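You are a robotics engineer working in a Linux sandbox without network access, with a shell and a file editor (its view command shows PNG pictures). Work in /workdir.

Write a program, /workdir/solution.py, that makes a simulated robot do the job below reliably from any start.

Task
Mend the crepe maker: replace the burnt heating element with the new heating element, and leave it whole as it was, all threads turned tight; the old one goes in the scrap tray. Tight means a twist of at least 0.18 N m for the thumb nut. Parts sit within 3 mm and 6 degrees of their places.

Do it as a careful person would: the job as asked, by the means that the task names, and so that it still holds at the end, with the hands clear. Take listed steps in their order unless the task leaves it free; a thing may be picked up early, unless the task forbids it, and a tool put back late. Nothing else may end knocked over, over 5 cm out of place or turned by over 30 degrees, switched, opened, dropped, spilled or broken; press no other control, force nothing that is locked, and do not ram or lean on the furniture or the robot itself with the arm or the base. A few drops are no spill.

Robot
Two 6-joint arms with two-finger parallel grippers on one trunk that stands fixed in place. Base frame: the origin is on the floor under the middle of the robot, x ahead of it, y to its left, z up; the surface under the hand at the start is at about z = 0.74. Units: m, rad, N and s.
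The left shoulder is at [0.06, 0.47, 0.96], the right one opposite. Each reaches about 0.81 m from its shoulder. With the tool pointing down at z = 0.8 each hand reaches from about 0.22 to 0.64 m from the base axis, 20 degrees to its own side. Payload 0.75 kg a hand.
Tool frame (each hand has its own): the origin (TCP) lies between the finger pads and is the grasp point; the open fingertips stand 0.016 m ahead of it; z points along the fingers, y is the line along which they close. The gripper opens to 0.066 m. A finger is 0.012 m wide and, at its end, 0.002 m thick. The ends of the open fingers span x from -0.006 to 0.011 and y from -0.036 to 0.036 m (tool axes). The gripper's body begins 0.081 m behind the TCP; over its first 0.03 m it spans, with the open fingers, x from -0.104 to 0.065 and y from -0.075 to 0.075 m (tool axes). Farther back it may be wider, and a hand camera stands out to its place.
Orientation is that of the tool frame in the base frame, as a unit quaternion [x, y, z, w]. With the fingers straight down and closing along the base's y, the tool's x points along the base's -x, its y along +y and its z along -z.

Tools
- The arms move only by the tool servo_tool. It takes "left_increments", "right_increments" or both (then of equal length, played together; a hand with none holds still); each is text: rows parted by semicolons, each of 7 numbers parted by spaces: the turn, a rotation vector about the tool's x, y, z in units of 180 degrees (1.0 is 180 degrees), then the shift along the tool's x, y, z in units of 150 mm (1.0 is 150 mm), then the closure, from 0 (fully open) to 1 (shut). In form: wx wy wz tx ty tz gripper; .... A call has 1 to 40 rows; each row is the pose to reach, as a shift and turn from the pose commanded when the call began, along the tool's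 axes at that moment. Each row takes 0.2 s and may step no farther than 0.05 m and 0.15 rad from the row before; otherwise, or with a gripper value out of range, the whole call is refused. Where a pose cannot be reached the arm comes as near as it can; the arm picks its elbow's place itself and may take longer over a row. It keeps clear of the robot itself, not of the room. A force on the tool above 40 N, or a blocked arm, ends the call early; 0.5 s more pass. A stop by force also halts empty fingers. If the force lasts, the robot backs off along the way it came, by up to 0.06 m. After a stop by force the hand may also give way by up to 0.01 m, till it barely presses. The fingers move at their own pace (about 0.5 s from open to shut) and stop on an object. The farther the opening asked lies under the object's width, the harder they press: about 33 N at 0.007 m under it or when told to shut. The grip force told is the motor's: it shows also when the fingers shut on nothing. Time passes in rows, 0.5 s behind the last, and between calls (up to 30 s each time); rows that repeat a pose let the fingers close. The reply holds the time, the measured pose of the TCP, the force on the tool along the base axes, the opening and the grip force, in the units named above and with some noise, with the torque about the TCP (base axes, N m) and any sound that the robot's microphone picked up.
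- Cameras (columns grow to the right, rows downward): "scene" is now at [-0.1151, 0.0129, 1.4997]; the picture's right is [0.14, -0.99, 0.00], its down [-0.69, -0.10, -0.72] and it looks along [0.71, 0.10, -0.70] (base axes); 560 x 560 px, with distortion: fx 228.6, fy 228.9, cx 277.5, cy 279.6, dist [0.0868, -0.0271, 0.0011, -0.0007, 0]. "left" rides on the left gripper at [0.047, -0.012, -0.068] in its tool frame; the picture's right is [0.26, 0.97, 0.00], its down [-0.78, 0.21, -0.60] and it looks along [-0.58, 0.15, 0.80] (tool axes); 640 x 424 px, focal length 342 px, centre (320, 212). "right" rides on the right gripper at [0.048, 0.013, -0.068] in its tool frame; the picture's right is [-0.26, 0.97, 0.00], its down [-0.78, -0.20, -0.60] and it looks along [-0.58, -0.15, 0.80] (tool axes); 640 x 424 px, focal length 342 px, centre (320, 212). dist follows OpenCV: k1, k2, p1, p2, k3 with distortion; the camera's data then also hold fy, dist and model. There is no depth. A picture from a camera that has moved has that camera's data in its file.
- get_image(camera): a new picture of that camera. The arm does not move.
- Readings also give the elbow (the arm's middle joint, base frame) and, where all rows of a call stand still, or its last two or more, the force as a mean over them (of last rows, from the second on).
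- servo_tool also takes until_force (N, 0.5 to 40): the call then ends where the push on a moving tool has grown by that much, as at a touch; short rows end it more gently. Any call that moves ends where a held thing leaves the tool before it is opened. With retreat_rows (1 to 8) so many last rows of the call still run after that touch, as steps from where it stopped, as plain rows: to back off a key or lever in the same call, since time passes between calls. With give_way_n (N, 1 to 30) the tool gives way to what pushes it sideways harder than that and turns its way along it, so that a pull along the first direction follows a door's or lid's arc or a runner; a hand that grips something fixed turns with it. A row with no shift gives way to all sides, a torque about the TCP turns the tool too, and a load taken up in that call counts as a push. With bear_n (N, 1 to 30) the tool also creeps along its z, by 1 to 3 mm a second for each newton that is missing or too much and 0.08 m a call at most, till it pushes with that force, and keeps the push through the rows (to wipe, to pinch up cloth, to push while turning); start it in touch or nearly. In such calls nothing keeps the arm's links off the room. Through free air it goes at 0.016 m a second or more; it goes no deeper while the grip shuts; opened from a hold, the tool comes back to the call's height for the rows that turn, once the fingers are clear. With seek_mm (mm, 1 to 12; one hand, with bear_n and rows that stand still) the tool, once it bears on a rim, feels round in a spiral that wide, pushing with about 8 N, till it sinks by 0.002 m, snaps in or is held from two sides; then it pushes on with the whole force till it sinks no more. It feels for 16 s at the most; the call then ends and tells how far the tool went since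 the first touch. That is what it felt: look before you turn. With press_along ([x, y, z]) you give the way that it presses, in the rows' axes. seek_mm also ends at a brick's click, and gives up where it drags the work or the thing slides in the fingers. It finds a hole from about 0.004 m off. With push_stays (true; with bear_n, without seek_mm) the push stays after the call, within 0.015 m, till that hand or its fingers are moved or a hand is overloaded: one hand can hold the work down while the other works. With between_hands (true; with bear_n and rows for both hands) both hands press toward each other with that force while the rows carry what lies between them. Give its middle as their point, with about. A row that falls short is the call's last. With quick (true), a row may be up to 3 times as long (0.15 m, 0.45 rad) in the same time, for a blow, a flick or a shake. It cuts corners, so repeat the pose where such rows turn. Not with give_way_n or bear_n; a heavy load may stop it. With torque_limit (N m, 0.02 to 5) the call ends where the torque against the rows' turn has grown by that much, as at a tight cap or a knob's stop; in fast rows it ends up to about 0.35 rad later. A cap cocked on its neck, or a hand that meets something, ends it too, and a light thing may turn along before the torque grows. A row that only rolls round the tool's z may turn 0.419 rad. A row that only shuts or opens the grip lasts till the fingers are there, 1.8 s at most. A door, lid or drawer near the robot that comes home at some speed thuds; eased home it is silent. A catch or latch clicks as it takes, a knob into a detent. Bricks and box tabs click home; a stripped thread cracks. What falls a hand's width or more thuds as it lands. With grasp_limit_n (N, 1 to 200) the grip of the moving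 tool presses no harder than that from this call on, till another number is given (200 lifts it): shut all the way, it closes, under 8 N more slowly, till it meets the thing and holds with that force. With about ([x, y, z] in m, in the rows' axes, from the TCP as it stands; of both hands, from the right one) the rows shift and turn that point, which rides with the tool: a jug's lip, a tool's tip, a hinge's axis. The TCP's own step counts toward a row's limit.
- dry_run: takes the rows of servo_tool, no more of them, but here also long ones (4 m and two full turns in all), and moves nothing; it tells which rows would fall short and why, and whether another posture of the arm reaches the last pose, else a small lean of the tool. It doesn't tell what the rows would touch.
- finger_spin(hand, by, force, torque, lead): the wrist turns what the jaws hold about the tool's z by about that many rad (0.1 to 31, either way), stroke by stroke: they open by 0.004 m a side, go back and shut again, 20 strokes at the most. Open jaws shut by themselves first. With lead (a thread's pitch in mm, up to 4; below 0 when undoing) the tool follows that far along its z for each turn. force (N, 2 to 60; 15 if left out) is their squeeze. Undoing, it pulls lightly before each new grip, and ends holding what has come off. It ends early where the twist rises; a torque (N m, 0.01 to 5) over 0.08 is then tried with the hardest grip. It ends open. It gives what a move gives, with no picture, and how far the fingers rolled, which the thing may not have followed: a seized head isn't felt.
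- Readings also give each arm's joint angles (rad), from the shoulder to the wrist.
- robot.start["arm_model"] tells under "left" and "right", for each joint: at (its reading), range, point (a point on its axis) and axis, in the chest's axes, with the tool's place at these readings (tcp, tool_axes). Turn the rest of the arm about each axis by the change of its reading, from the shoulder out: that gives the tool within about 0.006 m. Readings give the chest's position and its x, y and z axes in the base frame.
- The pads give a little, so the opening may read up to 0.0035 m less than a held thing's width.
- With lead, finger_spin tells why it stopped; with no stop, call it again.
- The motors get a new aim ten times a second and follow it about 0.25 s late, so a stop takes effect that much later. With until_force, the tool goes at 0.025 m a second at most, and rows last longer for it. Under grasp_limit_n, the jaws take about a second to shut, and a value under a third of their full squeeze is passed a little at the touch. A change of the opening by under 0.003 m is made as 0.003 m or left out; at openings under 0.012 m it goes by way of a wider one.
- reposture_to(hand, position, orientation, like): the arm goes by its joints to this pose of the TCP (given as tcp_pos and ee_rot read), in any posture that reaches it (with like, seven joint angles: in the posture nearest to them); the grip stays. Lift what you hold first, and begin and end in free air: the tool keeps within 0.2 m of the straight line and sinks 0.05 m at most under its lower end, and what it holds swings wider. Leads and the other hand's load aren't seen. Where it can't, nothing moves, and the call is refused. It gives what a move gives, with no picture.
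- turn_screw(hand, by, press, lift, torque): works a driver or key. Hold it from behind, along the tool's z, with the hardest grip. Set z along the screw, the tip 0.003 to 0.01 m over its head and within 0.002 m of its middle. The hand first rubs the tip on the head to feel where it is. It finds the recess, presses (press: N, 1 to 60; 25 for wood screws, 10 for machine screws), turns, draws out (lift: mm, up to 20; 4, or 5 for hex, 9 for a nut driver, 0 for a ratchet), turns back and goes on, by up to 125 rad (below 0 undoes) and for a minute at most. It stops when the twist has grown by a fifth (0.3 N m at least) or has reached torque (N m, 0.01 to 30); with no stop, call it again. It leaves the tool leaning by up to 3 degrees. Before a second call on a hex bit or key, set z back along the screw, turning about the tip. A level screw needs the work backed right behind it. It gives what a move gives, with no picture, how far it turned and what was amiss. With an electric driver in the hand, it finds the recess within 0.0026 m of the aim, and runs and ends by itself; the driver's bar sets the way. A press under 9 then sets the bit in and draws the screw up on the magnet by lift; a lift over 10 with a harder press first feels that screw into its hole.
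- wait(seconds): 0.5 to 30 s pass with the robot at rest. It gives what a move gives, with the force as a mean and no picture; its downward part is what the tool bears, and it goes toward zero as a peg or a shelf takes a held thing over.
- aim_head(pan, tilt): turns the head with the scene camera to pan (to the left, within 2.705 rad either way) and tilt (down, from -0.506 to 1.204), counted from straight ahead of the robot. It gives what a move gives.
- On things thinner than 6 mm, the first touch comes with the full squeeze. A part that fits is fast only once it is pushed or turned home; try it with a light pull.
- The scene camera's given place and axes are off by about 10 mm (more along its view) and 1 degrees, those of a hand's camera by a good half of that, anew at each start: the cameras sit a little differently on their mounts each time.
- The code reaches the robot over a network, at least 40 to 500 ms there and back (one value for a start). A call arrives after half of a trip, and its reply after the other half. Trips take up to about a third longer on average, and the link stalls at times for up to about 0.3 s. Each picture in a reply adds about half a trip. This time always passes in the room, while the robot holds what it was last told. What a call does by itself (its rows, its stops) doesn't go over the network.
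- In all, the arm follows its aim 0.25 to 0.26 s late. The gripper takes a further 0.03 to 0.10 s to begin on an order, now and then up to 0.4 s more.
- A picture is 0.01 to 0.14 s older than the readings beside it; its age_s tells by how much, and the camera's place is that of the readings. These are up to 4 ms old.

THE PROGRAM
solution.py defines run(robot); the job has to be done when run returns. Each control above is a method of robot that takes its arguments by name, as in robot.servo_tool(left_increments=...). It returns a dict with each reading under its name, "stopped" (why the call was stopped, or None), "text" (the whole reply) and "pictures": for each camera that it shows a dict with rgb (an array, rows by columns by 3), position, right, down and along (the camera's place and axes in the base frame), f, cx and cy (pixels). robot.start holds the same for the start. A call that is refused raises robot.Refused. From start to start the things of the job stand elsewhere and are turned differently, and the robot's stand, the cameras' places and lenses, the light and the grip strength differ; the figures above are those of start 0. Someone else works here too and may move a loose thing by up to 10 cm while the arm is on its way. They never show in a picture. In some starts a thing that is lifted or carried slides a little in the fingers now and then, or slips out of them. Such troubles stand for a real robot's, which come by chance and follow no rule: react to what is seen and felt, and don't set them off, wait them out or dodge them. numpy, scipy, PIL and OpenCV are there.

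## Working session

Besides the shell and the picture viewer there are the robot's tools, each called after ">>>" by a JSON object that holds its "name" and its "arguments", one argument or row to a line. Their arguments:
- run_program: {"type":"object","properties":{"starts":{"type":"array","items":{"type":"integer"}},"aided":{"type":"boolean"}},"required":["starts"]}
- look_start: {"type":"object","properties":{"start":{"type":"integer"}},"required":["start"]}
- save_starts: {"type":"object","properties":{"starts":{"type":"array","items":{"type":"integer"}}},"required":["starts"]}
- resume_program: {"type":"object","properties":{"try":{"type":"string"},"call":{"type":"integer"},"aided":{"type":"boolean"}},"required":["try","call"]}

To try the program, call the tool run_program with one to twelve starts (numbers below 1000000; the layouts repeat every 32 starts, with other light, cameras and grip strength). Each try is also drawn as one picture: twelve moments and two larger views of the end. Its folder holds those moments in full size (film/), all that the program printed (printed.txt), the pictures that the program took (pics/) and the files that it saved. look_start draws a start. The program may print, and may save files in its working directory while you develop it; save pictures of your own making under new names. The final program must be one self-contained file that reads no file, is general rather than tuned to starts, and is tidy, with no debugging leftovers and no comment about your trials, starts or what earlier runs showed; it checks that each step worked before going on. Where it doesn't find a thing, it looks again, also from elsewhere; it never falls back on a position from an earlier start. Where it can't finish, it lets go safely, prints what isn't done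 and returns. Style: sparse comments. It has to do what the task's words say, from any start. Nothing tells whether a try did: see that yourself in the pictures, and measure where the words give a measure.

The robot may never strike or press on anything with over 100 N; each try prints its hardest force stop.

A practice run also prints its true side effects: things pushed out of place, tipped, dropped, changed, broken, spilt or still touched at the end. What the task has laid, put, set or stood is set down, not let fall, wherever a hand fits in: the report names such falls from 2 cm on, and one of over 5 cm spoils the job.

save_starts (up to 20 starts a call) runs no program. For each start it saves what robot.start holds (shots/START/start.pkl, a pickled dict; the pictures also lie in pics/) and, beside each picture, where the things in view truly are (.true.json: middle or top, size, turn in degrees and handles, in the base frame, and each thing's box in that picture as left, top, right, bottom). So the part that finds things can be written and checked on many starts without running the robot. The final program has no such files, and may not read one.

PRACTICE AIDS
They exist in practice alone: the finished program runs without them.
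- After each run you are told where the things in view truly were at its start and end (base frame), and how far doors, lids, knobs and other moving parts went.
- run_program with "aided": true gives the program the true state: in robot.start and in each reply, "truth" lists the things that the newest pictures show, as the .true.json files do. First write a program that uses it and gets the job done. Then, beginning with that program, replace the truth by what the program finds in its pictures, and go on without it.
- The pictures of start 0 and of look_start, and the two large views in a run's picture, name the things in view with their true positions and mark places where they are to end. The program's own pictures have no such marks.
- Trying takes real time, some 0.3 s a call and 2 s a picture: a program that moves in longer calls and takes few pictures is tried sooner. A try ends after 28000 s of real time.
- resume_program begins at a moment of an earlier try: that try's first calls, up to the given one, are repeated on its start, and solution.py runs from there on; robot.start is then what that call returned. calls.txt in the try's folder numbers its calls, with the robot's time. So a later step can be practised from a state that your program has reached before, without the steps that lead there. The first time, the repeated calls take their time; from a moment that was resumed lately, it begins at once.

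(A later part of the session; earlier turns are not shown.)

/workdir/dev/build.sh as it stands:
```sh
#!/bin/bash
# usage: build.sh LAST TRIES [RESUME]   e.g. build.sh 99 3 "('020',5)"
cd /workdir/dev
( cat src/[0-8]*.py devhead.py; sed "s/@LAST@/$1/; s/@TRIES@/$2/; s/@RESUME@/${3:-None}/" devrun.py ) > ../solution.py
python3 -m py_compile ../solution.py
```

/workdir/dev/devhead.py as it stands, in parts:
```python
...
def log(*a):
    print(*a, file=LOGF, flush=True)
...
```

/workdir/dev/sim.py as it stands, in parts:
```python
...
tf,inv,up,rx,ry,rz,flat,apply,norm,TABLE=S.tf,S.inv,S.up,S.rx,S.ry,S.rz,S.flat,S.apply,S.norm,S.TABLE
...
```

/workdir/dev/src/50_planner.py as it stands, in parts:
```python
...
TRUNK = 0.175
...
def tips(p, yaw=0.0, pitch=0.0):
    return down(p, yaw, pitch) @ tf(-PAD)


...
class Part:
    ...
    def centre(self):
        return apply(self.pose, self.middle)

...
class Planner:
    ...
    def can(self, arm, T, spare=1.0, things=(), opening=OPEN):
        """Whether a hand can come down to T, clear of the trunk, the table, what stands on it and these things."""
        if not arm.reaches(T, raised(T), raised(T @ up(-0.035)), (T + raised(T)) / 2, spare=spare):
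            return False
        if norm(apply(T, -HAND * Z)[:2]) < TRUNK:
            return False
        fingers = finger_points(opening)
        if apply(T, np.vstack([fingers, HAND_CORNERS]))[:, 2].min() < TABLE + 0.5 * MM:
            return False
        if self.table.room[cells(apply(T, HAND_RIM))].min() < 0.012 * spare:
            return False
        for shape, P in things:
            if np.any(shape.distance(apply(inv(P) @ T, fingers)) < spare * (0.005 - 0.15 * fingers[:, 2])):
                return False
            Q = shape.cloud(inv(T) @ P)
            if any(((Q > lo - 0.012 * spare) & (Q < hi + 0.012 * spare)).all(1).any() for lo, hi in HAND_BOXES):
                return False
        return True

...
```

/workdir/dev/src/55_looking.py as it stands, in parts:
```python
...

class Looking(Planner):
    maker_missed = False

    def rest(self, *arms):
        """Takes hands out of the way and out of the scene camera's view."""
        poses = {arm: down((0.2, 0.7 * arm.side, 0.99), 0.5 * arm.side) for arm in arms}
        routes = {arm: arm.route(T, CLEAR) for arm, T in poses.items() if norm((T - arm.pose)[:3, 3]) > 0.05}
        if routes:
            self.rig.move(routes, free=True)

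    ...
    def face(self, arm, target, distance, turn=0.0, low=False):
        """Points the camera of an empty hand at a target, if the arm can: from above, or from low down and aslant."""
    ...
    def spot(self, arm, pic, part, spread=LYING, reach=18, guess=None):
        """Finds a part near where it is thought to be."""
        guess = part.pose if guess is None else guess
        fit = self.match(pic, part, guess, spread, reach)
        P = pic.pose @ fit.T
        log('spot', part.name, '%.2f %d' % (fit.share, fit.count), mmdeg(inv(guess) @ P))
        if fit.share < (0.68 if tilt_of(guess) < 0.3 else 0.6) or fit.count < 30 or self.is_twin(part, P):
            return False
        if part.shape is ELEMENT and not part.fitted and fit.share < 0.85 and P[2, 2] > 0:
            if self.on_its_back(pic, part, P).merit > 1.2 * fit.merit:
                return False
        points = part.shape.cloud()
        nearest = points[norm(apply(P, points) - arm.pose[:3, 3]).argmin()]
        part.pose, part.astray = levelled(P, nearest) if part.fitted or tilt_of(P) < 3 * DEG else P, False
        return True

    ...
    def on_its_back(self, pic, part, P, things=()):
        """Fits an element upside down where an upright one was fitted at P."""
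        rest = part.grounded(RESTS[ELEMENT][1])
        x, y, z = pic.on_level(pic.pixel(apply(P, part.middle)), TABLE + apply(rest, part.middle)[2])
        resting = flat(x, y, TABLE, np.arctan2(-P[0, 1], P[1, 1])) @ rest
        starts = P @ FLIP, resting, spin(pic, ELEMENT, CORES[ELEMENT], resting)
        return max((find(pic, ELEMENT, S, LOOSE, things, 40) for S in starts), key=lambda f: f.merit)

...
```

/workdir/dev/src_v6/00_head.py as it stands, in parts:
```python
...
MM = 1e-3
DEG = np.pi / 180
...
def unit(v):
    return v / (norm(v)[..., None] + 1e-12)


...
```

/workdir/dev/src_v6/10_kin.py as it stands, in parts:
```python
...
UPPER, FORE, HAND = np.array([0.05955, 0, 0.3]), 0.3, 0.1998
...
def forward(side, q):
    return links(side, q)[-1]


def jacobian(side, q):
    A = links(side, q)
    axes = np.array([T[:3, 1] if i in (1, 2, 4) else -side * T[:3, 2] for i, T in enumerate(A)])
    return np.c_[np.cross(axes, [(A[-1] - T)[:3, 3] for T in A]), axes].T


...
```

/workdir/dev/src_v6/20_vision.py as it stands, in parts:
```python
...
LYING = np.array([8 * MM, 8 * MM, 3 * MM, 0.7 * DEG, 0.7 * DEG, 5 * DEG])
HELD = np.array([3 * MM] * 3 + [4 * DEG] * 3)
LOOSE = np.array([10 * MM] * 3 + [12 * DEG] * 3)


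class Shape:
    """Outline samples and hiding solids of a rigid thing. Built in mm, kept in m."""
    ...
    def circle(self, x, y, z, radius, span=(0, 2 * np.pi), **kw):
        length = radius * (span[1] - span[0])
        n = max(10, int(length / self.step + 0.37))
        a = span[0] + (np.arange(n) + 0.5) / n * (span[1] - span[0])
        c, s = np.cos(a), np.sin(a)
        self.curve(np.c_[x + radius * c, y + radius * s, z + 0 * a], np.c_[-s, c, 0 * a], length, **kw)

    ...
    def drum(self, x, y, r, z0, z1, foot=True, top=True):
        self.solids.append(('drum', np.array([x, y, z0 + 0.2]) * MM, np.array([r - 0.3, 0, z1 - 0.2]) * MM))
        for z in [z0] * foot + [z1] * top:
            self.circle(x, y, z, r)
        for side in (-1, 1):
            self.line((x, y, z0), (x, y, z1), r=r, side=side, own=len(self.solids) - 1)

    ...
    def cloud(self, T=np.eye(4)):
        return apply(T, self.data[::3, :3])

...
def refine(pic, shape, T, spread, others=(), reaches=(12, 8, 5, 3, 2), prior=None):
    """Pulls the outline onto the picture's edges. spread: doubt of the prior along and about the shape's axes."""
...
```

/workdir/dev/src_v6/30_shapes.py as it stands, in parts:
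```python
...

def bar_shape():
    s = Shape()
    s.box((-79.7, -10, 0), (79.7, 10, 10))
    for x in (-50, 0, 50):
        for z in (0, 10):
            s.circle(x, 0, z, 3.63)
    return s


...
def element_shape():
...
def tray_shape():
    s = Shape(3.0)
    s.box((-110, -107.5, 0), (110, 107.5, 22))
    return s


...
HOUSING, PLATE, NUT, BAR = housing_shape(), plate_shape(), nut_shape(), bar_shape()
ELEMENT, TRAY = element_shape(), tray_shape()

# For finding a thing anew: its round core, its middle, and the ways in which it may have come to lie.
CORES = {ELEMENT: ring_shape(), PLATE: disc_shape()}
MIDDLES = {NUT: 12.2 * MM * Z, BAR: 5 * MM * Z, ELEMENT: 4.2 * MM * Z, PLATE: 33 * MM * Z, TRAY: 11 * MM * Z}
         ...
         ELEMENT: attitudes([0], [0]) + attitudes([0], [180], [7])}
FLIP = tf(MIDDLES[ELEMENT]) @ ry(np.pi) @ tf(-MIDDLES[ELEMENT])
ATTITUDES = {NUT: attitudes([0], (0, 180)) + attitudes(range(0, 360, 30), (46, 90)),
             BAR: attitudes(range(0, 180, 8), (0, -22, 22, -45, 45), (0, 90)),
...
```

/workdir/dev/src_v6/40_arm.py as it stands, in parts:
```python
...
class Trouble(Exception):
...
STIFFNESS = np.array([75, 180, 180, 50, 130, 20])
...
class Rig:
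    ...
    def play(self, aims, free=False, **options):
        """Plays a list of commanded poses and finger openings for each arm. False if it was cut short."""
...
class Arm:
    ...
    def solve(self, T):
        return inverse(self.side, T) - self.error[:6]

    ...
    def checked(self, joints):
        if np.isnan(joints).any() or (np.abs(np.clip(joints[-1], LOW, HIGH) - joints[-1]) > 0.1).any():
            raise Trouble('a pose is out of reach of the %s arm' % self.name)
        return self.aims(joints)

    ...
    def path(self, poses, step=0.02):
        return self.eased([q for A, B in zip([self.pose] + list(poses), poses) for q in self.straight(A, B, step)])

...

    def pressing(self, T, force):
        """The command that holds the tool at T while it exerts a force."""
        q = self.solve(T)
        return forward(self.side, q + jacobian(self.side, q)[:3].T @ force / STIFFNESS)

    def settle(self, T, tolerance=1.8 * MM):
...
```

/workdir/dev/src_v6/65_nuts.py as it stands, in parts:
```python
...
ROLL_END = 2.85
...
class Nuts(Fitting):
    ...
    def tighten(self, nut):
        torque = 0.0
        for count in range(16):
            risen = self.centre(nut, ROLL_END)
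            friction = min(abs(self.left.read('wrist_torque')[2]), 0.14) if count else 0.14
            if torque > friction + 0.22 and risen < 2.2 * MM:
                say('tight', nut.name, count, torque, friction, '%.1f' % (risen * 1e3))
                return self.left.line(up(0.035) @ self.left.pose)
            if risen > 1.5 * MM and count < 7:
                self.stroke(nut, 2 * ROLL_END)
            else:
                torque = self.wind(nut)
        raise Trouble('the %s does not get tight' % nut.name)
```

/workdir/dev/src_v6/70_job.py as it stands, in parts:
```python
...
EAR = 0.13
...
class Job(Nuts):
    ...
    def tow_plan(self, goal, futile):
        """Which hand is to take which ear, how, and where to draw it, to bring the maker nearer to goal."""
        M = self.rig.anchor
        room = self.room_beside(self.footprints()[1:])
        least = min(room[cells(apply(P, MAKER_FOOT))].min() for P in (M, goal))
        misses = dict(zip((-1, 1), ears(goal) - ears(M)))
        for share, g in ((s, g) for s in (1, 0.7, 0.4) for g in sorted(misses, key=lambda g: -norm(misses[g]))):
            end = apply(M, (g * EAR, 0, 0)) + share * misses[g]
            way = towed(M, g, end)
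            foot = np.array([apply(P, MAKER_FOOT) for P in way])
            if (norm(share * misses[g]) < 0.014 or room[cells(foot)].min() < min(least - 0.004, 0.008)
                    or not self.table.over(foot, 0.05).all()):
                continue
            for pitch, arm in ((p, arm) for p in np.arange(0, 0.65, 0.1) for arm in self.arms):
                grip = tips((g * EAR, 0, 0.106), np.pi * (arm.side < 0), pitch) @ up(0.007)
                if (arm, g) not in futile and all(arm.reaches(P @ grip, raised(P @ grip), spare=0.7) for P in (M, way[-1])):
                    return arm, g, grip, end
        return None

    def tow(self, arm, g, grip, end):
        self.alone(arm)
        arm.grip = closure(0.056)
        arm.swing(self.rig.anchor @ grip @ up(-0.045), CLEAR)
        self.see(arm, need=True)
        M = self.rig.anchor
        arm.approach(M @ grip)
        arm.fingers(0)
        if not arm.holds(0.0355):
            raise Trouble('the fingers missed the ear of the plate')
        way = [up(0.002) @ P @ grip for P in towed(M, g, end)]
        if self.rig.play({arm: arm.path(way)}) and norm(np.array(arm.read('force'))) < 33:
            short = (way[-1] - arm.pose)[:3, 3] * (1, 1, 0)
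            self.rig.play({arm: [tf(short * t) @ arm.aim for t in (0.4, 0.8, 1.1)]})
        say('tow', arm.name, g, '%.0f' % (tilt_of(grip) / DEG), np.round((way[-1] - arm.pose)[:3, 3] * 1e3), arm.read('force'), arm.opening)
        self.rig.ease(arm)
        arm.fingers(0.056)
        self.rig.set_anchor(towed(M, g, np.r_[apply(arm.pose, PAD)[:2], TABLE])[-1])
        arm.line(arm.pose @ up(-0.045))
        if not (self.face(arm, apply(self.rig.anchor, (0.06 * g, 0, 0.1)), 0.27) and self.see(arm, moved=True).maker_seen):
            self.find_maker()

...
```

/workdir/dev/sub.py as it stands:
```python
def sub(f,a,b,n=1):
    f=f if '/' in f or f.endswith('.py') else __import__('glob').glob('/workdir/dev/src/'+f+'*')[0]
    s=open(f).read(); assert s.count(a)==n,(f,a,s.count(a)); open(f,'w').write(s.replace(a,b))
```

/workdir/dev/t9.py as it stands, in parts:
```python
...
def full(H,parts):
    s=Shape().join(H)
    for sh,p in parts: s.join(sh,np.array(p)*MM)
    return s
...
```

```bash
cd /workdir/runs; for d in 01[6-9]_*; do [ $d = 019_start163 ] || grep -h "^risen" $d/log.txt; done | awk '{print $2}' | sort -g | head -12 | tr '\n' ' '; echo; for d in 019_*; do echo "== $d"; grep -h "^\*\* tow\|^slide" $d/log.txt | cut -c1-150; done
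```

```text
-1.6 -1.3 -1.2 -1.1 -1.0 -1.0 -0.9 -0.9 -0.8 -0.7 -0.7 -0.7 
== 019_start160
slide [462.2 206.1 739.9  -0.   -0.  -78.6] [400. 235. 740.  -0.  -0. -97.]
** tow left 1 174 [-2. -3.  6.] [19.4, -13.0, -4.5] 0.0363
slide [408.3 235.6 739.8  -0.    0.  -99.8] [400. 235. 740.  -0.  -0. -97.]
slide [ 395.9  224.5  739.1   -0.2    0.3 -101.4] [462.2 206.1 739.9  -0.   -0.  -78.6]
** tow left 1 174 [ 6. 16.  8.] [-28.4, 10.8, -1.0] 0.0366
slide [456.7 188.6 739.1   0.1   0.  -78.1] [462.2 206.1 739.9  -0.   -0.  -78.6]
== 019_start163
slide [472.8  77.7 739.9   0.   -0.  -86. ] [400. 235. 740.  -0.  -0. -97.]
slide [466.1  69.8 739.9   0.   -0.  -86.9] [400. 235. 740.  -0.  -0. -97.]
slide [466.4  70.1 740.   -0.   -0.  -86.9] [400. 235. 740.  -0.  -0. -97.]
slide [466.5  70.1 740.   -0.   -0.  -86.9] [400. 235. 740.  -0.  -0. -97.]
** tow right 1 151 [-91. 158.   4.] [9.5, 9.2, -2.7] 0.0368
slide [454.   78.1 740.4  -0.   -0.  -85.7] [400. 235. 740.  -0.  -0. -97.]
** tow left 1 151 [11.  2.  1.] [-9.0, -8.7, -7.5] 0.0358
slide [ 411.1  220.8  739.7    0.1   -0.  -105.9] [400. 235. 740.  -0.  -0. -97.]
== 019_start164
slide [ 487.8  167.2  739.8    0.3   -0.1 -120.3] [ 499.7  160.3  740.     0.     0.  -120.3]
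== 019_start166
slide [495.6 121.7 740.    0.   -0.  -83.1] [430. 235. 740.  -0.  -0. -97.]
** tow left 1 146 [18. 16.  0.] [5.4, -24.3, -9.0] 0.036
slide [ 432.   208.7  739.9    0.1    0.1 -106.8] [430. 235. 740.  -0.  -0. -97.]
slide [ 436.6  225.5  740.     0.5    0.2 -104.3] [495.6 121.7 740.    0.   -0.  -83.1]
** tow left 1 146 [-12. -29.   8.] [1.8, -2.2, 2.5] 0.0358
slide [499.8 156.  739.9   0.   -0.  -81.2] [495.6 121.7 740.    0.   -0.  -83.1]
** tow left 1 146 [-11. -26.   6.] [-1.2, 0.2, 2.9] 0.0358
slide [499.8 155.4 739.9   0.   -0.  -81.1] [495.6 121.7 740.    0.   -0.  -83.1]
** tow left -1 180 [-6. -9.  5.] [14.5, -12.1, -1.4] 0.036
slide [505.4 141.  739.9  -0.   -0.  -80.8] [495.6 121.7 740.    0.   -0.  -83.1]
== 019_start168
slide [465.  237.7 740.   -0.1  -0.  -81.4] [400. 235. 740.  -0.  -0. -97.]
** tow left 1 180 [-17. -15.   2.] [22.0, 1.4, -4.2] 0.0365
slide [420.6 249.4 740.1  -0.   -0.  -98.8] [400. 235. 740.  -0.  -0. -97.]
slide [ 409.8  234.8  739.5   -0.1    0.2 -101.5] [465.  237.7 740.   -0.1  -0.  -81.4]
** tow left 1 180 [-2. 10.  6.] [-17.8, 0.7, -3.4] 0.037
slide [464.1 226.1 739.7   0.    0.  -79.8] [465.  237.7 740.   -0.1  -0.  -81.4]
== 019_start169
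slide [ 500.7   76.4  740.     0.    -0.  -101.3] [400. 235. 740.  -0.  -0. -97.]
** tow left -1 180 [ 1.  1. -2.] [7.4, -19.5, -5.5] 0.0358
slide [432.2 216.  739.7  -0.   -0.  -83.5] [400. 235. 740.  -0.  -0. -97.]
** tow left 1 180 [-2. -2.  4.] [19.9, -16.0, -8.3] 0.036
slide [400.3 235.3 739.8  -0.1   0.  -97. ] [400. 235. 740.  -0.  -0. -97.]
slide [397.  232.4 739.5  -0.2   0.2 -97. ] [ 500.7   76.4  740.     0.    -0.  -101.3]
** tow left -1 180 [-14. -13.   7.] [-15.7, 23.8, 1.1] 0.0392
slide [ 452.   127.4  739.6   -0.     0.  -135.9] [ 500.7   76.4  740.     0.    -0.  -101.3]
** tow left -1 180 [-10. -19.   2.] [27.1, 0.2, -3.3] 0.036
slide [ 447.3  126.9  740.    -0.    -0.  -134.5] [ 500.7   76.4  740.     0.    -0.  -101.3]
** tow right 1 174 [ 11. -11.   1.] [-18.6, -6.3, 0.2] 0.0368
slide [ 488.2  100.7  740.    -0.1   -0.1 -114.1] [ 500.7   76.4  740.     0.    -0.  -101.3]
** tow right 1 174 [ 4. -8.  2.] [-19.3, -2.5, -0.6] 0.0368
slide [ 506.    80.1  740.1   -0.    -0.1 -103.8] [ 500.7   76.4  740.     0.    -0.  -101.3]
== 019_start173
slide [431.1  59.7 740.   -0.   -0.  -71.7] [385. 190. 740.  -0.  -0. -97.]
** tow right 1 163 [-102.  113.    5.] [8.5, 6.3, 2.8] 0.039
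slide [432.9  58.  740.2  -0.    0.  -71. ] [385. 190. 740.  -0.  -0. -97.]
** tow left 1 146 [12.  8.  2.] [6.3, -25.2, -10.9] 0.036
slide [351.9 180.6 739.9   0.1   0.  -86.2] [385. 190. 740.  -0.  -0. -97.]
slide [343.5 183.7 739.   -0.4   0.2 -86.2] [431.1  59.7 740.   -0.   -0.  -71.7]
** tow right 1 169 [ 64. -61.   0.] [2.9, -1.9, 4.2] 0.0372
slide [369.1 132.9 739.7  -0.1  -0.1 -74.7] [431.1  59.7 740.   -0.   -0.  -71.7]
** tow right 1 169 [ 55. -53.   1.] [6.8, 5.5, 6.2] 0.039
slide [374.1 122.4 739.9  -0.1  -0.1 -72.6] [431.1  59.7 740.   -0.   -0.  -71.7]
** tow right 1 169 [ 47. -48.   3.] [6.4, 5.2, 5.6] 0.0389
slide [378.1 114.7 740.   -0.   -0.1 -70.5] [431.1  59.7 740.   -0.   -0.  -71.7]
** tow left -1 180 [ 10. -19.   9.] [-24.0, 24.4, 4.8] 0.0358
slide [407.   87.4 739.4  -0.1   0.  -77.1] [431.1  59.7 740.   -0.   -0.  -71.7]
** tow right 1 174 [  7. -22.   4.] [-22.2, -0.5, -0.3] 0.0366
slide [422.7  78.6 739.7  -0.   -0.1 -71.4] [431.1  59.7 740.   -0.   -0.  -71.7]
== 019_start175
slide [538.  150.7 740.    0.   -0.  -95.9] [430. 235. 740.  -0.  -0. -97.]
** tow left 1 146 [1. 2. 6.] [17.2, -15.5, -9.0] 0.0363
slide [ 484.1  212.9  739.8    0.1    0.1 -123.4] [430. 235. 740.  -0.  -0. -97.]
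** tow left -1 180 [-2. -6.  2.] [21.2, 0.8, -8.6] 0.0361
slide [427.5 242.7 739.9  -0.   -0.  -99.1] [430. 235. 740.  -0.  -0. -97.]
slide [ 426.4  235.5  739.9    0.3    0.  -100.4] [538.  150.7 740.    0.   -0.  -95.9]
** tow left 1 151 [  2. -19.  14.] [10.0, -6.0, 3.0] 0.0334
slide [492.5 177.7 740.1   0.1  -0.  -77.4] [538.  150.7 740.    0.   -0.  -95.9]
** tow left -1 180 [-3.  0.  5.] [-26.2, 11.2, 2.1] 0.0363
slide [540.7 152.5 739.7   0.1  -0.  -96.6] [538.  150.7 740.    0.   -0.  -95.9]
== 019_start177
slide [517.8 127.6 740.   -0.   -0.  -50.4] [445. 235. 740.  -0.  -0. -97.]
** tow left -1 180 [-0.  9.  0.] [5.0, -19.5, -4.5] 0.036
slide [508.3 225.1 739.9   0.   -0.1 -70.3] [445. 235. 740.  -0.  -0. -97.]
** tow left 1 163 [ -6. -10.   2.] [20.0, -1.8, -4.6] 0.0365
slide [443.6 244.4 739.9   0.    0.  -93.5] [445. 235. 740.  -0.  -0. -97.]
slide [442.6 248.  739.8  -0.2   0.4 -93.2] [517.8 127.6 740.   -0.   -0.  -50.4]
** tow left -1 180 [-12. -16.   4.] [11.2, -18.1, -2.0] 0.0362
slide [451.1 125.8 739.4   0.   -0.1 -88.3] [517.8 127.6 740.   -0.   -0.  -50.4]
** tow left -1 180 [-13. -27.   3.] [-3.4, 28.4, 3.5] 0.0374
slide [451.9 126.  739.7  -0.   -0.1 -88.3] [517.8 127.6 740.   -0.   -0.  -50.4]
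** tow left 1 146 [41. 32.  4.] [-29.4, 17.4, 7.6] 0.036
slide [483.7 114.5 739.9   0.    0.  -76.1] [517.8 127.6 740.   -0.   -0.  -50.4]
** tow left 1 146 [15. 21. 30.] [-18.4, -1.3, -3.8] 0.0371
slide [515.6 124.8 739.9   0.   -0.  -62.4] [517.8 127.6 740.   -0.   -0.  -50.4]
== 019_start180
slide [420.3 129.7 740.    0.   -0.  -95.5] [385. 235. 740.  -0.  -0. -97.]
** tow left 1 174 [10.  7.  1.] [-0.2, -20.2, -1.7] 0.036
slide [ 401.1  219.8  740.1    0.     0.  -108.8] [385. 235. 740.  -0.  -0. -97.]
slide [ 398.9  229.8  740.     0.1    0.1 -107.4] [420.3 129.7 740.    0.   -0.  -95.5]
** tow left 1 174 [-24. -33.   6.] [-18.0, 31.6, 3.9] 0.036
slide [433.6 164.1 739.7   0.1  -0.  -91.5] [420.3 129.7 740.    0.   -0.  -95.5]
** tow left 1 174 [-24. -34.   5.] [-18.7, 34.9, 6.4] 0.036
slide [433.4 161.9 739.6   0.   -0.  -91.4] [420.3 129.7 740.    0.   -0.  -95.5]
** tow right 1 157 [ 8. -6.  1.] [15.9, 28.0, -7.9] 0.036
slide [417.3 134.4 739.7  -0.1  -0.1 -97.2] [420.3 129.7 740.    0.   -0.  -95.5]
== 019_start183
slide [418.3 271.9 739.   -0.1   0.2 -96. ] [427.6 283.1 740.   -0.   -0.  -94.4]
== 019_start184
slide [ 508.4  259.8  740.     0.    -0.  -142.2] [430. 235. 740.  -0.  -0. -97.]
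** tow left 1 180 [-20. -13.   4.] [-8.3, 28.0, 0.8] 0.036
slide [ 517.6  222.9  740.     0.     0.  -128.8] [430. 235. 740.  -0.  -0. -97.]
** tow left -1 180 [-1. -6. -0.] [22.5, -0.6, 0.3] 0.0363
slide [430.6 242.8 740.   -0.   -0.  -97.1] [430. 235. 740.  -0.  -0. -97.]
slide [420.6 232.4 739.3  -0.2   0.  -99.1] [ 508.4  259.8  740.     0.    -0.  -142.2]
** tow left -1 180 [15. 10.  9.] [-35.0, 5.0, 2.5] 0.0349
slide [ 512.1  228.   739.7    0.1    0.  -130.4] [ 508.4  259.8  740.     0.    -0.  -142.2]
** tow left 1 180 [7. 8. 3.] [9.9, -21.0, -7.9] 0.0358
slide [ 498.6  250.9  739.5    0.     0.  -141.3] [ 508.4  259.8  740.     0.    -0.  -142.2]
```

```bash
cd /workdir/dev; cat lg.sh; ./lg.sh 019_start163 24 75 230 | grep -v "pic \|^maker"
```

```text
#!/bin/bash
# lg.sh RUN FROM TO : log between call numbers
awk -v a=$2 -v b=$3 '/^#[0-9]/{n=substr($1,2)+0} n>=a && n<=b' /workdir/runs/$1/log.txt | sed 's/servo_ //; s/  */ /g; s/ rt[0-9]*$//; s/\[ /[/g; s/ \]/]/g; s/\. / /g; s/\.\]/]/g' | cut -c1-${4:-190}
#25 47.8 left=11 L[461.1 167 956.4] F[-1.2, 0.8, 0.2] T[-0.1, -0.06, -0.06] op 65.9/0
table: maker 0.93 280 [-2.1 25.5 -7.1 0.2 -0.4 0.6]
table [0.255 -0.64] [1.095 0.72] [array([365., -215., 740., 0., 0., 180]), array([610 , -265 , 740 , 0 , 0 , 1.8])]
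STATE 1 call 26 rt 141
slide [472.8 77.7 739.9 0 -0 -86] [400 235 740 -0 -0 -97]
#27 55.5 left=28 L[199.9 697.2 979.7] F[3.8, 3.9, 1.0] T[-0.1, 0.01, 0.09] op 65.9/0
#28 63.4 right=35 R[478.1 -79.7 877.1] F[-1.1, 0.0, 1.6] T[-0.07, 0.06, 0.0] op 56.0/0
#30 67.3 right=3 R[476 -65.7 856] F[-5.7, -3.8, 2.3] T[-0.11, 0.09, -0.02] op 56.0/0
#31 68.5 right=1 R[474.3 -64.1 854.3] F[-7.5, -4.9, 1.1] T[-0.01, -0.07, -0.05] op 56.0/0
#32 69.5 right=1 R[474 -63.3 854.3] F[-8.1, -6.1, 1.2] T[-0.06, -0.08, -0.01] op 56.0/0
#33 71.3 right=1 R[471.6 -61.6 854.2] F[-8.8, -8.2, 2.4] T[0.24, -0.56, -0.51] op 44.2/33
** !! draw the maker within reach: the fingers missed the ear of the plate (call 33)
#34 72.5 left=2 right=2 L[203.1 694.2 979.3] F[0.4, -0.2, 0.2] T[0.03, 0.05, -0.04] op 65.9/0 R[471.6 -61.7 854.2] F[-4.7, -3.4, 2.2] T[0.17, -0.48, -0.46] op 44.2/33
#35 74.1 right=1 R[471.6 -61.7 854.3] F[1.7, 1.4, 0.3] T[-0.02, 0.07, 0.0] op 58.2/0
#36 76.3 right=7 R[473.3 -77.3 922.3] F[-0.3, 0.9, -3.9] T[0.08, -0.02, 0.05] op 58.2/0
slide [466.1 69.8 739.9 0 -0 -86.9] [400 235 740 -0 -0 -97]
#37 78.5 right=6 R[476.9 -83.6 895.1] F[0.8, 1.2, 2.8] T[-0.11, 0.08, 0.01] op 55.0/0
#39 82.3 right=4 R[472 -60.8 853.5] F[-8.2, -4.9, 2.3] T[-0.12, 0.02, 0.07] op 55.0/0
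#40 83.4 right=1 R[471.1 -61 853.8] F[-9.0, -4.5, 0.5] T[0.03, -0.1, 0.12] op 55.0/0
#41 84.4 right=1 R[476.6 -63 853.6] F[5.8, 4.9, -0.5] T[0.04, 0.09, -0.06] op 55.0/1
#42 86.2 right=1 R[475.7 -62.7 853] F[4.3, 3.0, -1.2] T[-0.06, 0.19, 0.21] op 52.8/32
** !! draw the maker within reach: the fingers missed the ear of the plate (call 42)
#43 87.4 left=2 right=2 L[203 693.8 979.2] F[0.5, -0.7, -0.5] T[0.13, -0.04, 0.0] op 65.9/0 R[475.7 -62.7 852.9] F[-7.8, -3.9, -0.1] T[0.11, -0.51, -0.32] op 52.8/33
#44 89.5 right=1 R[475.8 -62.6 852.9] F[1.7, 0.4, -0.4] T[0.02, 0.11, 0.04] op 65.9/0
#45 91.8 right=7 R[478.5 -81.7 924.1] F[-0.2, 0.0, -4.4] T[0.12, -0.06, 0.01] op 65.9/0
slide [466.4 70.1 740 -0 -0 -86.9] [400 235 740 -0 -0 -97]
#46 94.0 right=6 R[474.6 -82.8 893.9] F[1.3, 0.2, 2.1] T[-0.08, 0.09, 0.01] op 56.0/0
#48 96.5 right=4 R[475.4 -64.4 853.6] F[-8.3, -7.5, 0.6] T[-0.09, -0.04, 0.14] op 56.0/0
#49 97.5 right=1 R[474.4 -60.1 854.4] F[6.2, 3.5, -3.2] T[0.03, 0.01, 0.09] op 56.0/0
#50 98.6 right=1 R[472 -61.5 854.7] F[0.4, 1.6, -3.1] T[0.0, 0.0, -0.06] op 56.0/1
#51 100.3 right=1 R[471.9 -61.4 855] F[5.5, 4.7, -0.5] T[-0.22, 0.29, -0.01] op 44.2/33
** !! draw the maker within reach: the fingers missed the ear of the plate (call 51)
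#52 101.5 left=2 right=2 L[202.9 693.9 979.5] F[0.5, -0.8, -0.4] T[0.05, -0.01, 0.05] op 65.9/0 R[471.9 -61.5 855] F[0.8, 0.6, 0.5] T[0.11, -0.27, -0.19] op 44.2/33
#53 102.8 right=1 R[471.9 -61.5 855] F[2.0, 1.5, -0.3] T[-0.01, 0.09, 0.01] op 57.9/0
#54 105.1 right=7 R[472.3 -78.8 925.5] F[0.2, -0.4, -3.8] T[0.11, -0.07, 0.01] op 57.9/0
slide [466.5 70.1 740 -0 -0 -86.9] [400 235 740 -0 -0 -97]
#55 107.3 right=6 R[474.6 -83.9 895.3] F[1.9, 1.4, 3.4] T[-0.09, 0.1, 0.0] op 55.0/0
#57 109.9 right=4 R[472.8 -60.6 854.3] F[-7.2, -5.5, 0.6] T[-0.08, 0.03, 0.15] op 55.0/0
#58 111.1 right=1 R[475.3 -60.7 854.6] F[-3.3, -3.5, 1.7] T[0.01, -0.15, -0.07] op 35.8/33
#59 113.2 right=18 R[474.3 -54.2 852.7] F[9.5, 9.2, -2.7] T[0.0, 0.19, 0.24] op 36.8/33 stopped in row 6 (right hand): the force on the tool passed its limit at 42 N (the readings are from after the stop); the commanded pose is no
** tow right 1 151 [-91 158 4] [9.5, 9.2, -2.7] 0.0368
#60 114.4 right=2 R[474.3 -54.2 852.7] F[8.9, 8.3, -2.0] T[-0.02, 0.24, 0.27] op 36.5/32 stops so far: 1, the hardest at 42 N
#61 116.5 right=1 R[474.3 -54.2 852.7] F[1.9, 1.9, -0.5] T[0.03, 0.09, 0.01] op 55.7/0 stops so far: 1, the hardest at 42 N
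#62 118.3 right=5 R[474.4 -78.5 890.2] F[8.4, 7.0, -2.3] T[0.09, -0.03, 0.04] op 55.7/0 stops so far: 1, the hardest at 42 N
#63 121.6 right=12 R[402.7 -37.4 1009.2] F[0.7, 0.0, -3.5] T[0.08, 0.01, 0.07] op 65.6/0 stops so far: 1, the hardest at 42 N
slide [454 78.1 740.4 -0 -0 -85.7] [400 235 740 -0 -0 -97]
#65 131.4 right=35 R[198.4 -696.8 979.2] F[4.1, -4.3, 0.9] T[0.08, 0.09, -0.06] op 65.6/0 stops so far: 1, the hardest at 42 N
#66 140.3 left=40 L[459.7 -24 879.3] F[0.4, 0.2, 2.7] T[0.08, 0.06, 0.06] op 56.0/0 stops so far: 1, the hardest at 42 N
#67 141.3 left=1 L[459.6 -24.1 876.7] F[1.7, -0.7, 2.6] T[0.13, 0.08, 0.01] op 56.0/0 stops so far: 1, the hardest at 42 N
#69 143.8 left=4 L[469.2 -33.7 872.8] F[-8.1, 10.4, 2.6] T[0.09, -0.12, -0.02] op 56.0/0 stops so far: 1, the hardest at 42 N
#70 146.1 left=7 L[468.5 -58.1 850.9] F[-10.4, 12.3, 0.8] T[-0.12, -0.07, -0.02] op 56.0/0 stops so far: 1, the hardest at 42 N
#71 147.1 left=1 L[465 -57.4 847.8] F[7.2, -9.0, -2.0] T[-0.02, -0.1, 0.01] op 56.0/0 stops so far: 1, the hardest at 42 N
#72 148.2 left=1 L[468.1 -55.8 851.1] F[11.7, -12.4, -2.7] T[0.07, 0.13, 0.04] op 56.0/0 stops so far: 1, the hardest at 42 N
#73 149.9 left=1 L[468.2 -55.6 852.2] F[10.0, -10.7, -0.9] T[-0.02, 0.18, -0.14] op 35.8/33 stops so far: 1, the hardest at 42 N
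#74 154.3 left=18 L[363.8 85.5 854.9] F[10.0, -21.6, -11.5] T[-0.07, 0.16, -0.55] op 36.2/33 stops so far: 1, the hardest at 42 N
#75 155.8 left=3 L[373.8 106 855.6] F[-9.0, -8.7, -7.5] T[-0.23, -0.21, 0.12] op 35.8/33 stops so far: 1, the hardest at 42 N
** tow left 1 151 [11 2 1] [-9.0, -8.7, -7.5] 0.0358
```

```bash
cd /workdir/dev; cp -r src src_v7; cat > /tmp/e.py <<'EOF'
from sub import sub
# nut up/down
sub('30', '''def bar_shape():''', '''def nut_pieces():
    """A nut's wheel, its hole and its boss, each by itself."""
    wheel, hole, boss = Shape(1.0), Shape(0.5), Shape(1.0)
    wheel.drum(0, 0, 13.75, 6.3, 18.1)
    boss.drum(0, 0, 7.6, 0, 6.3)
    for z in (0, 18.1):
        hole.circle(0, 0, z, 3.05)
    hole.solids = boss.solids = boss.solids + wheel.solids
    return wheel, hole, boss


def bar_shape():''')
sub('30', '''ELEMENT, TRAY = element_shape(), tray_shape()
''', '''ELEMENT, TRAY = element_shape(), tray_shape()
WHEEL, HOLE, BOSS = nut_pieces()
''')
sub('30', '''FLIP = tf(MIDDLES[ELEMENT]) @ ry(np.pi) @ tf(-MIDDLES[ELEMENT])
''', '''FLIP = {shape: tf(MIDDLES[shape]) @ ry(np.pi) @ tf(-MIDDLES[shape]) for shape in (NUT, ELEMENT)}
''')
sub('55', 'starts = P @ FLIP, resting', 'starts = P @ FLIP[ELEMENT], resting')
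sub('20', '''LOOSE = np.array([10 * MM] * 3 + [12 * DEG] * 3)
''', '''LOOSE = np.array([10 * MM] * 3 + [12 * DEG] * 3)
FIXED = np.full(6, 1e-5)
''')
sub('55', '''class Looking(Planner):
''', '''def nut_way_up(pic, T):
    """The pose of a nut that was fitted at T in the camera; turned over if it lies flat and shows its other face."""
    cosine = (pic.pose @ T)[2, 2]
    if abs(cosine) < 0.95:
        return T
    upright = refine(pic, WHEEL, T if cosine > 0 else T @ FLIP[NUT], LYING, reaches=(5, 3, 2)).T
    hole, boss = (refine(pic, shape, S, FIXED, reaches=(2,)).share for shape, S in ((HOLE, upright), (BOSS, upright @ FLIP[NUT])))
    log('way up: hole %.2f boss %.2f' % (hole, boss))
    if boss > hole - 0.2:
        return T if cosine < 0 else upright @ FLIP[NUT]
    return T if cosine > 0 else upright


class Looking(Planner):
''')
sub('55', '''        points = part.shape.cloud()
        nearest''', '''        if part.shape is NUT and not part.fitted and nut_way_up(pic, fit.T) is not fit.T:
            return False
        points = part.shape.cloud()
        nearest''')
sub('55', '''            P = pic.pose @ fit.T
            gaps =''', '''            P = pic.pose @ (nut_way_up(pic, fit.T) if shape is NUT else fit.T)
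            gaps =''')
sub('65', '''            risen = self.centre(nut, ROLL_END)
            friction''', '''            risen = self.centre(nut, ROLL_END)
            if risen < -4 * MM:
                nut.pose, nut.fitted = nut.pose @ FLIP[NUT], False
                raise Trouble('the %s is upside down' % nut.name)
            friction''')
# towing
sub('40', '''    def pressing(self, T, force):
        """The command that holds the tool at T while it exerts a force."""
        q = self.solve(T)
        return forward(self.side, q + jacobian(self.side, q)[:3].T @ force / STIFFNESS)
''', '''    def braced(self, T, force):
        """The joints to command so that the tool stands at T while it exerts a force."""
        q = self.solve(T)
        return q + jacobian(self.side, q)[:3].T @ force / STIFFNESS

    def pressing(self, T, force):
        return forward(self.side, self.braced(T, force))
''')
sub('70', '''        if self.rig.play({arm: arm.path(way)}) and norm''', '''        pull = 16 * unit(end - apply(M, (g * EAR, 0, 0))) + 3 * Z
        joints = [arm.braced(T, pull * min(1, k / 4)) for k, T in enumerate(way + way[-1:] * 2, 1)]
        if self.rig.play({arm: arm.checked(joints)}) and norm''')
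sub('70', '''grip = tips((g * EAR, 0, 0.106), np.pi''', '''grip = tips((g * EAR + 0.012 * arm.side * pitch, 0, 0.106), np.pi''')
# trunk
sub('50', 'norm(apply(T, -HAND * Z)[:2]) < TRUNK', 'norm(apply(T, -(HAND + 0.04) * Z)[:2]) < TRUNK')
EOF
python3 - < /tmp/e.py && ./build.sh 99 6 && cat simall.sh rep.sh && sed -n 1,200p sim.py
```

```text
#!/bin/bash
# simall.sh [DROP SEED]: the stand-in on the tables that real runs measured
export OMP_NUM_THREADS=1
for f in /workdir/runs/${RUNS:-01[4-9]}_*/state_1.pkl; do s=${f#*start}; s=${s%/*}; echo $((s%32)) $f $s; done | xargs -P2 -L1 bash -c 'TAG=$2 STATE=$1 python3 sim.py $0 '"$*"' 2>&1 | sed "s/^/$2:/"'
#!/bin/bash
echo "ok $(grep -c 'left out: \[\]' /tmp/o.txt) of $(grep -c 'left out' /tmp/o.txt)"; grep -vE 'left out: \[\]|:end ' /tmp/o.txt | cut -c1-150 | awk -F'(' '!s[$1]++' | head -${1:-14}
"""Kinematic stand-in: runs solution.py against an ideal robot. usage: sim.py START [DROP_CHANCE SEED]"""
import sys,os,pickle,json,numpy as np,types,time
from scipy.spatial.transform import Rotation as Rot
start=int(sys.argv[1]); CH=float(sys.argv[2]) if len(sys.argv)>2 else 0; rng=np.random.default_rng([start,int(sys.argv[3]) if len(sys.argv)>3 else 0])
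D='/tmp/sim_start'+os.environ.get('TAG',str(start)); os.makedirs(D,exist_ok=True); os.chdir(D)
for f in os.listdir('.'): os.remove(f)
S=types.ModuleType('s'); exec(compile(open('/workdir/solution.py').read(),'solution.py','exec'),S.__dict__)
sys.path.insert(0,'/workdir/dev'); from lay import layout
from numpy import pi
tf,inv,up,rx,ry,rz,flat,apply,norm,TABLE=S.tf,S.inv,S.up,S.rx,S.ry,S.rz,S.flat,S.apply,S.norm,S.TABLE
class Refused(Exception): pass
J=[None]; L=layout(start)
tr=lambda n:flat(*L[n]['centre'][:2],TABLE,np.radians(L[n]['yaw']))
TB=pickle.load(open('/workdir/dev/tables.pkl','rb'))[start]
if os.environ.get('STATE'):
    st=pickle.load(open(os.environ['STATE'],'rb')); J_=float(os.environ.get('JIT',0)); jit=lambda:tf(np.r_[rng.normal(0,J_,2),0])
    TB=dict(table=st['table'],tray=jit()@st['parts']['scrap tray']['pose'],new=jit()@st['parts']['new element']['pose']); TB['table']['low']+=rng.normal(0,J_,2)
    tr=lambda n:st['home']
FL=float(os.environ.get('FLIP',0))
W={}; HELD={}; DROPS=[]
def true(p):
    for h,(q,rel) in HELD.items():
        if q is p:
            P=r.T[h]@rel; d=apply(P,p.spot)-apply(J[0].seat(p),p.spot)
            return up(-d[2])@P if p is J[0].new and norm(d[:2])<.01 and d[2]<0 else P
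    return W[p] if p in W else J[0].seat(p)
def lower(p,P):
    j=J[0]; things=[(S.HOUSING,j.rig.anchor)]+[(q.shape,true(q)) for q in j.parts[:-1] if q is not p]
    P=up(TABLE-p.shape.cloud(P)[:,2].min())@P
    while min(s.distance(p.shape.cloud(inv(T)@P)).min() for s,T in things)<0: P=up(.001)@P
    return P
def settle(p,P,thrown=False):
    j=J[0]; c=apply(P,p.middle); d=c-apply(j.seat(p),p.middle)
    if not thrown and norm(d[:2])<(.005 if d[2]>-.004 else .04) and d[2]<.016: W.pop(p,None); return
    t=S.tilt_of(P); b=np.arctan2(P[1,2],P[0,2])
    if thrown: c=c+np.r_[rng.normal(0,.025 if p.shape is S.NUT else .012,2),0]; c[:2]=np.clip(c[:2],j.table.low+.02,j.table.high-.02)
    if p.shape is S.NUT:
        t=rng.choice([0,.8,pi/2,pi/2,pi]) if thrown else 0 if t<.58 else .8 if t<1.1 else pi/2 if t<2.04 else pi
        A=rz(rng.uniform(0,7) if thrown else b)@ry(t)
    else:
        A=rz(np.arctan2(P[1,0],P[0,0])+thrown*rng.normal(0,.25))@rx(pi/2*(p.shape is S.BAR and (rng.random()<.5 if thrown else abs(P[2,1])>.89)))
    if p.shape is S.ELEMENT and (rng.random()<FL if thrown else P[2,2]<-.3): A=A@rz(pi*(P[2,2]<0))@p.rest(rx(pi))
    Q=lower(p,tf(c)@A@tf(-p.middle))
    if p.shape is not S.NUT and p.shape.cloud(Q)[:,2].min()>TABLE+.01 and thrown:
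        Q=min((lower(p,tf(c)@tf(w=a*np.array([np.cos(k),np.sin(k),0]))@A@tf(-p.middle)) for a in(0,.15,.3,.45) for k in np.arange(8)*pi/4),key=lambda Q:apply(Q,p.middle)[2])
    W[p]=Q
    if thrown: DROPS.append(p.name); S.log('DROP',p.name,np.round(apply(inv(j.rig.anchor)@Q,p.middle)*1e3),'tilt %.0f'%np.degrees(S.tilt_of(Q)))
class Robot:
    Refused=Refused
    def __init__(s):
        s.start=pickle.load(open(f'/workdir/shots/{start}/start.pkl','rb')); s.start['truth']=list(L.values())
        s.T={h:tf(s.start[h+'_tcp_pos'],Rot.from_quat(s.start[h+'_ee_rot']).as_rotvec()) for h in S.SIDE}; s.op={h:.066 for h in S.SIDE}; s.t=0; s.C=dict(s.T); s.rows=0; s.F=0
    def reply(s,**k):
        r=dict(s.start); r.update(text='',stopped=None,clock=s.t); r.update(k)
        for h in S.SIDE:
            r[h+'_tcp_pos']=list(s.T[h][:3,3]); r[h+'_ee_rot']=list(Rot.from_matrix(s.T[h][:3,:3]).as_quat()); r[h+'_opening']=s.op[h]; r[h+'_force']=[0,0,s.F]
            r[h+'_joint angles']=list(np.insert(S.inverse(S.SIDE[h],s.T[h]),2,0)); r[h+'_wrist_torque']=[0,0,0.5*(s.op[h]<.03)]
        return r
    def shut(s,h):
        j=J[0]; p=apply(s.T[h],S.PAD); c=[(norm(apply(j.rig.anchor,(g*.13,0,.1))-p),.0355,None) for g in(-1,1) if j.plate.fitted and .05<s.op[h]<.06]
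        for part in j.parts[:-1]:
            P=true(part); w=part.span(inv(P)@s.T[h])
            c+=[(norm(apply(P,part.spot*(g,1,1)+(x,0,0))-p),w,part) for g in(-1,1) for x in((0,.03,-.03,.065,-.065) if part is j.bar else(0,))]
        d,w,part=min(c,key=lambda c:c[0])
        if d>.014: return 0
        if part: HELD[h]=part,inv(s.T[h])@true(part)
        return w
    def drop(s,h,thrown=False):
        if h in HELD:
            p=HELD[h][0]; P=true(p); del HELD[h]
            if not HELD: settle(p,P,thrown)
    def servo_tool(s,**k):
        n=0; stopped='torque' if 'torque_limit' in k else None; s.F=0
        for h in S.SIDE:
            if h+'_increments' not in k: continue
            rows=[np.array(r.split(),float) for r in k[h+'_increments'].split(';')]; A=s.C[h]; B=A; qr=S.inverse(S.SIDE[h],s.T[h]); n=len(rows); q0=S.inverse(S.SIDE[h],A)
            assert n<=40
            if 'torque_limit' in k: rows=rows[:5]
            slip=h in HELD and n>7 and all(r[6]==1 for r in rows) and max(norm(r[3:6]) for r in rows)>.5 and DROPS.count(HELD[h][0].name)<2 and rng.random()<CH
            if slip: rows=rows[:1+int(rng.random()**1.5*n)]; stopped='left the tool'
            for r in rows:
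                C=A@tf(r[3:6]*.15,r[:3]*pi); d=S.twist(inv(B)@C); B=C; q=S.inverse(S.SIDE[h],C)
                assert norm(d[:3])<=.05 and (norm(d[3:])<=.15 or (norm(d[3:5])<.003 and abs(d[5])<.419)),(h,d)
                assert np.all(q>S.LOW-.1) and np.all(q<S.HIGH+.1) and np.abs(q-q0).max()<.6,(h,q,q0); q0=q; qr=np.clip(qr,q-S.FRICTION*.9,q+S.FRICTION*.9)
                s.C[h]=B; s.T[h]=S.forward(S.SIDE[h],qr-getattr(J[0].rig,h).sag(qr)); o=.066*(1-r[6])
                if o>.001: s.drop(h); s.op[h]=o
                elif h not in HELD and s.op[h]>.001 and abs(s.op[h]-.0355)>1e-6: s.op[h]=s.shut(h)
                if h in HELD and HELD[h][0].shape is S.ELEMENT:
                    p=HELD[h][0]
                    while apply(true(p),S.RIM)[2]<TABLE+.003 and abs(HELD[h][1][1,0])>.9 and true(p)[2,1]<-.02: HELD[h]=p,HELD[h][1]@tf(S.SWIVEL)@rx(.01*np.sign(true(p)[2,2]))@tf(-S.SWIVEL)
            if slip: s.drop(h,True); s.op[h]=0
            if stopped and 'tool' in stopped: s.C[h]=s.T[h]
            if h in HELD and HELD[h][0] is J[0].plate and len(HELD)==1 and (lower(J[0].plate,true(J[0].plate))-true(J[0].plate))[2,3]>0: s.F=12
        s.t+=.2*n+.7; s.rows+=n
        return s.reply(stopped=stopped)
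    def get_image(s,camera):
        p=dict(s.start['pictures'][camera])
        if camera in S.SIDE:
            C=s.T[camera]@S.MOUNT[camera]; p.update(position=C[:3,3],right=C[:3,0],down=C[:3,1],along=C[:3,2]); p['rgb']=p['rgb'][:40,:40]
        return s.reply(pictures={camera:p})
    def wait(s,seconds): s.t+=seconds; return s.reply()
    def aim_head(s,**k): return s.reply()
_find=S.find
def find(pic,shape,T,*a,**k):
    if pic.w==560 and J[0].home is None: return _find(pic,shape,T,*a,**k)
    ps=[p for p in J[0].parts if p.shape is shape]
    if ps:
        p=min(ps,key=lambda p:norm(apply(true(p)-T,p.middle))); P=true(p)
        if shape is S.NUT: P=tf(apply(P,p.middle))@tf(w=Rot.align_vectors([P[:3,2]],[T[:3,2]])[0].as_rotvec())@tf(w=S.rotvec(T))@tf(-p.middle)
        elif shape is not S.ELEMENT: P=min((P@tf(p.middle)@t@tf(-p.middle) for t in(np.eye(4),rz(pi),rx(pi),ry(pi))),key=lambda Q:norm(S.rotvec(inv(Q)@T)))
        if norm(apply(P-T,p.middle))>.025 or norm(S.rotvec(inv(P)@T))>.4: return S.Fit(inv(pic.pose)@T,np.eye(6),.2,20.)
        T=P
    return S.Fit(inv(pic.pose)@T,np.eye(6)*1e6,1.,200.)
S.find=find
def scan(pic,shape,poses,size,*a,**k):
    if pic.w==560: return [tr('crepe maker housing')]
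    return [true(p) for p in J[0].parts if shape in(p.shape,S.CORES.get(p.shape)) and np.abs(apply(true(p)-poses[0],p.middle)[:2]).max()<size]
S.scan=scan; S.spin=lambda pic,shape,core,T:T; S.in_view=lambda *a:1; S.Picture.blank=lambda *a:None
S.Arm.find_mount=lambda s:True
_p=S.Arm.pressing; S.Arm.pressing=lambda s,T,f:_p(s,T,f if f[2]>0 else -8*S.Z)
def rt(s,pic):
    if s.home is None: s.rig.anchor=tr('crepe maker housing')
    t=S.Table.__new__(S.Table); vars(t).update(TB['table']); t.tray=TB['tray']; t.rings=lambda:[S.levelled(W[p],p.middle) for p in(s.new,s.old) if p in W]; return t
S.Job.read_table=rt
S.dump_state=lambda j,k:S.log('STATE',k,S.NCALL,r.t)
S.say=lambda *a:(S.log('**',*a),print(start,*a) if str(a[0]).startswith(('!!','Trace')) and 'slipped' not in a[0] else 0)
_init=S.Job.__init__
def init(s,r):
    _init(s,r); J[0]=s; W[s.new]=flat(*TB['new'][:2,3],TABLE,S.yaw_of(TB['new'])); W[s.tray]=TB['tray']
S.Job.__init__=init
t0=time.time(); r=Robot(); S.run(r); print(start,'left out:',[p.name for p in W if p not in(J[0].old,J[0].tray)],round(r.t),'s',S.NCALL,S.NPIC,len(DROPS),'drops','cpu %.0f'%(time.time()-t0))
if os.environ.get('POST'): exec(open(os.environ['POST']).read())
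```

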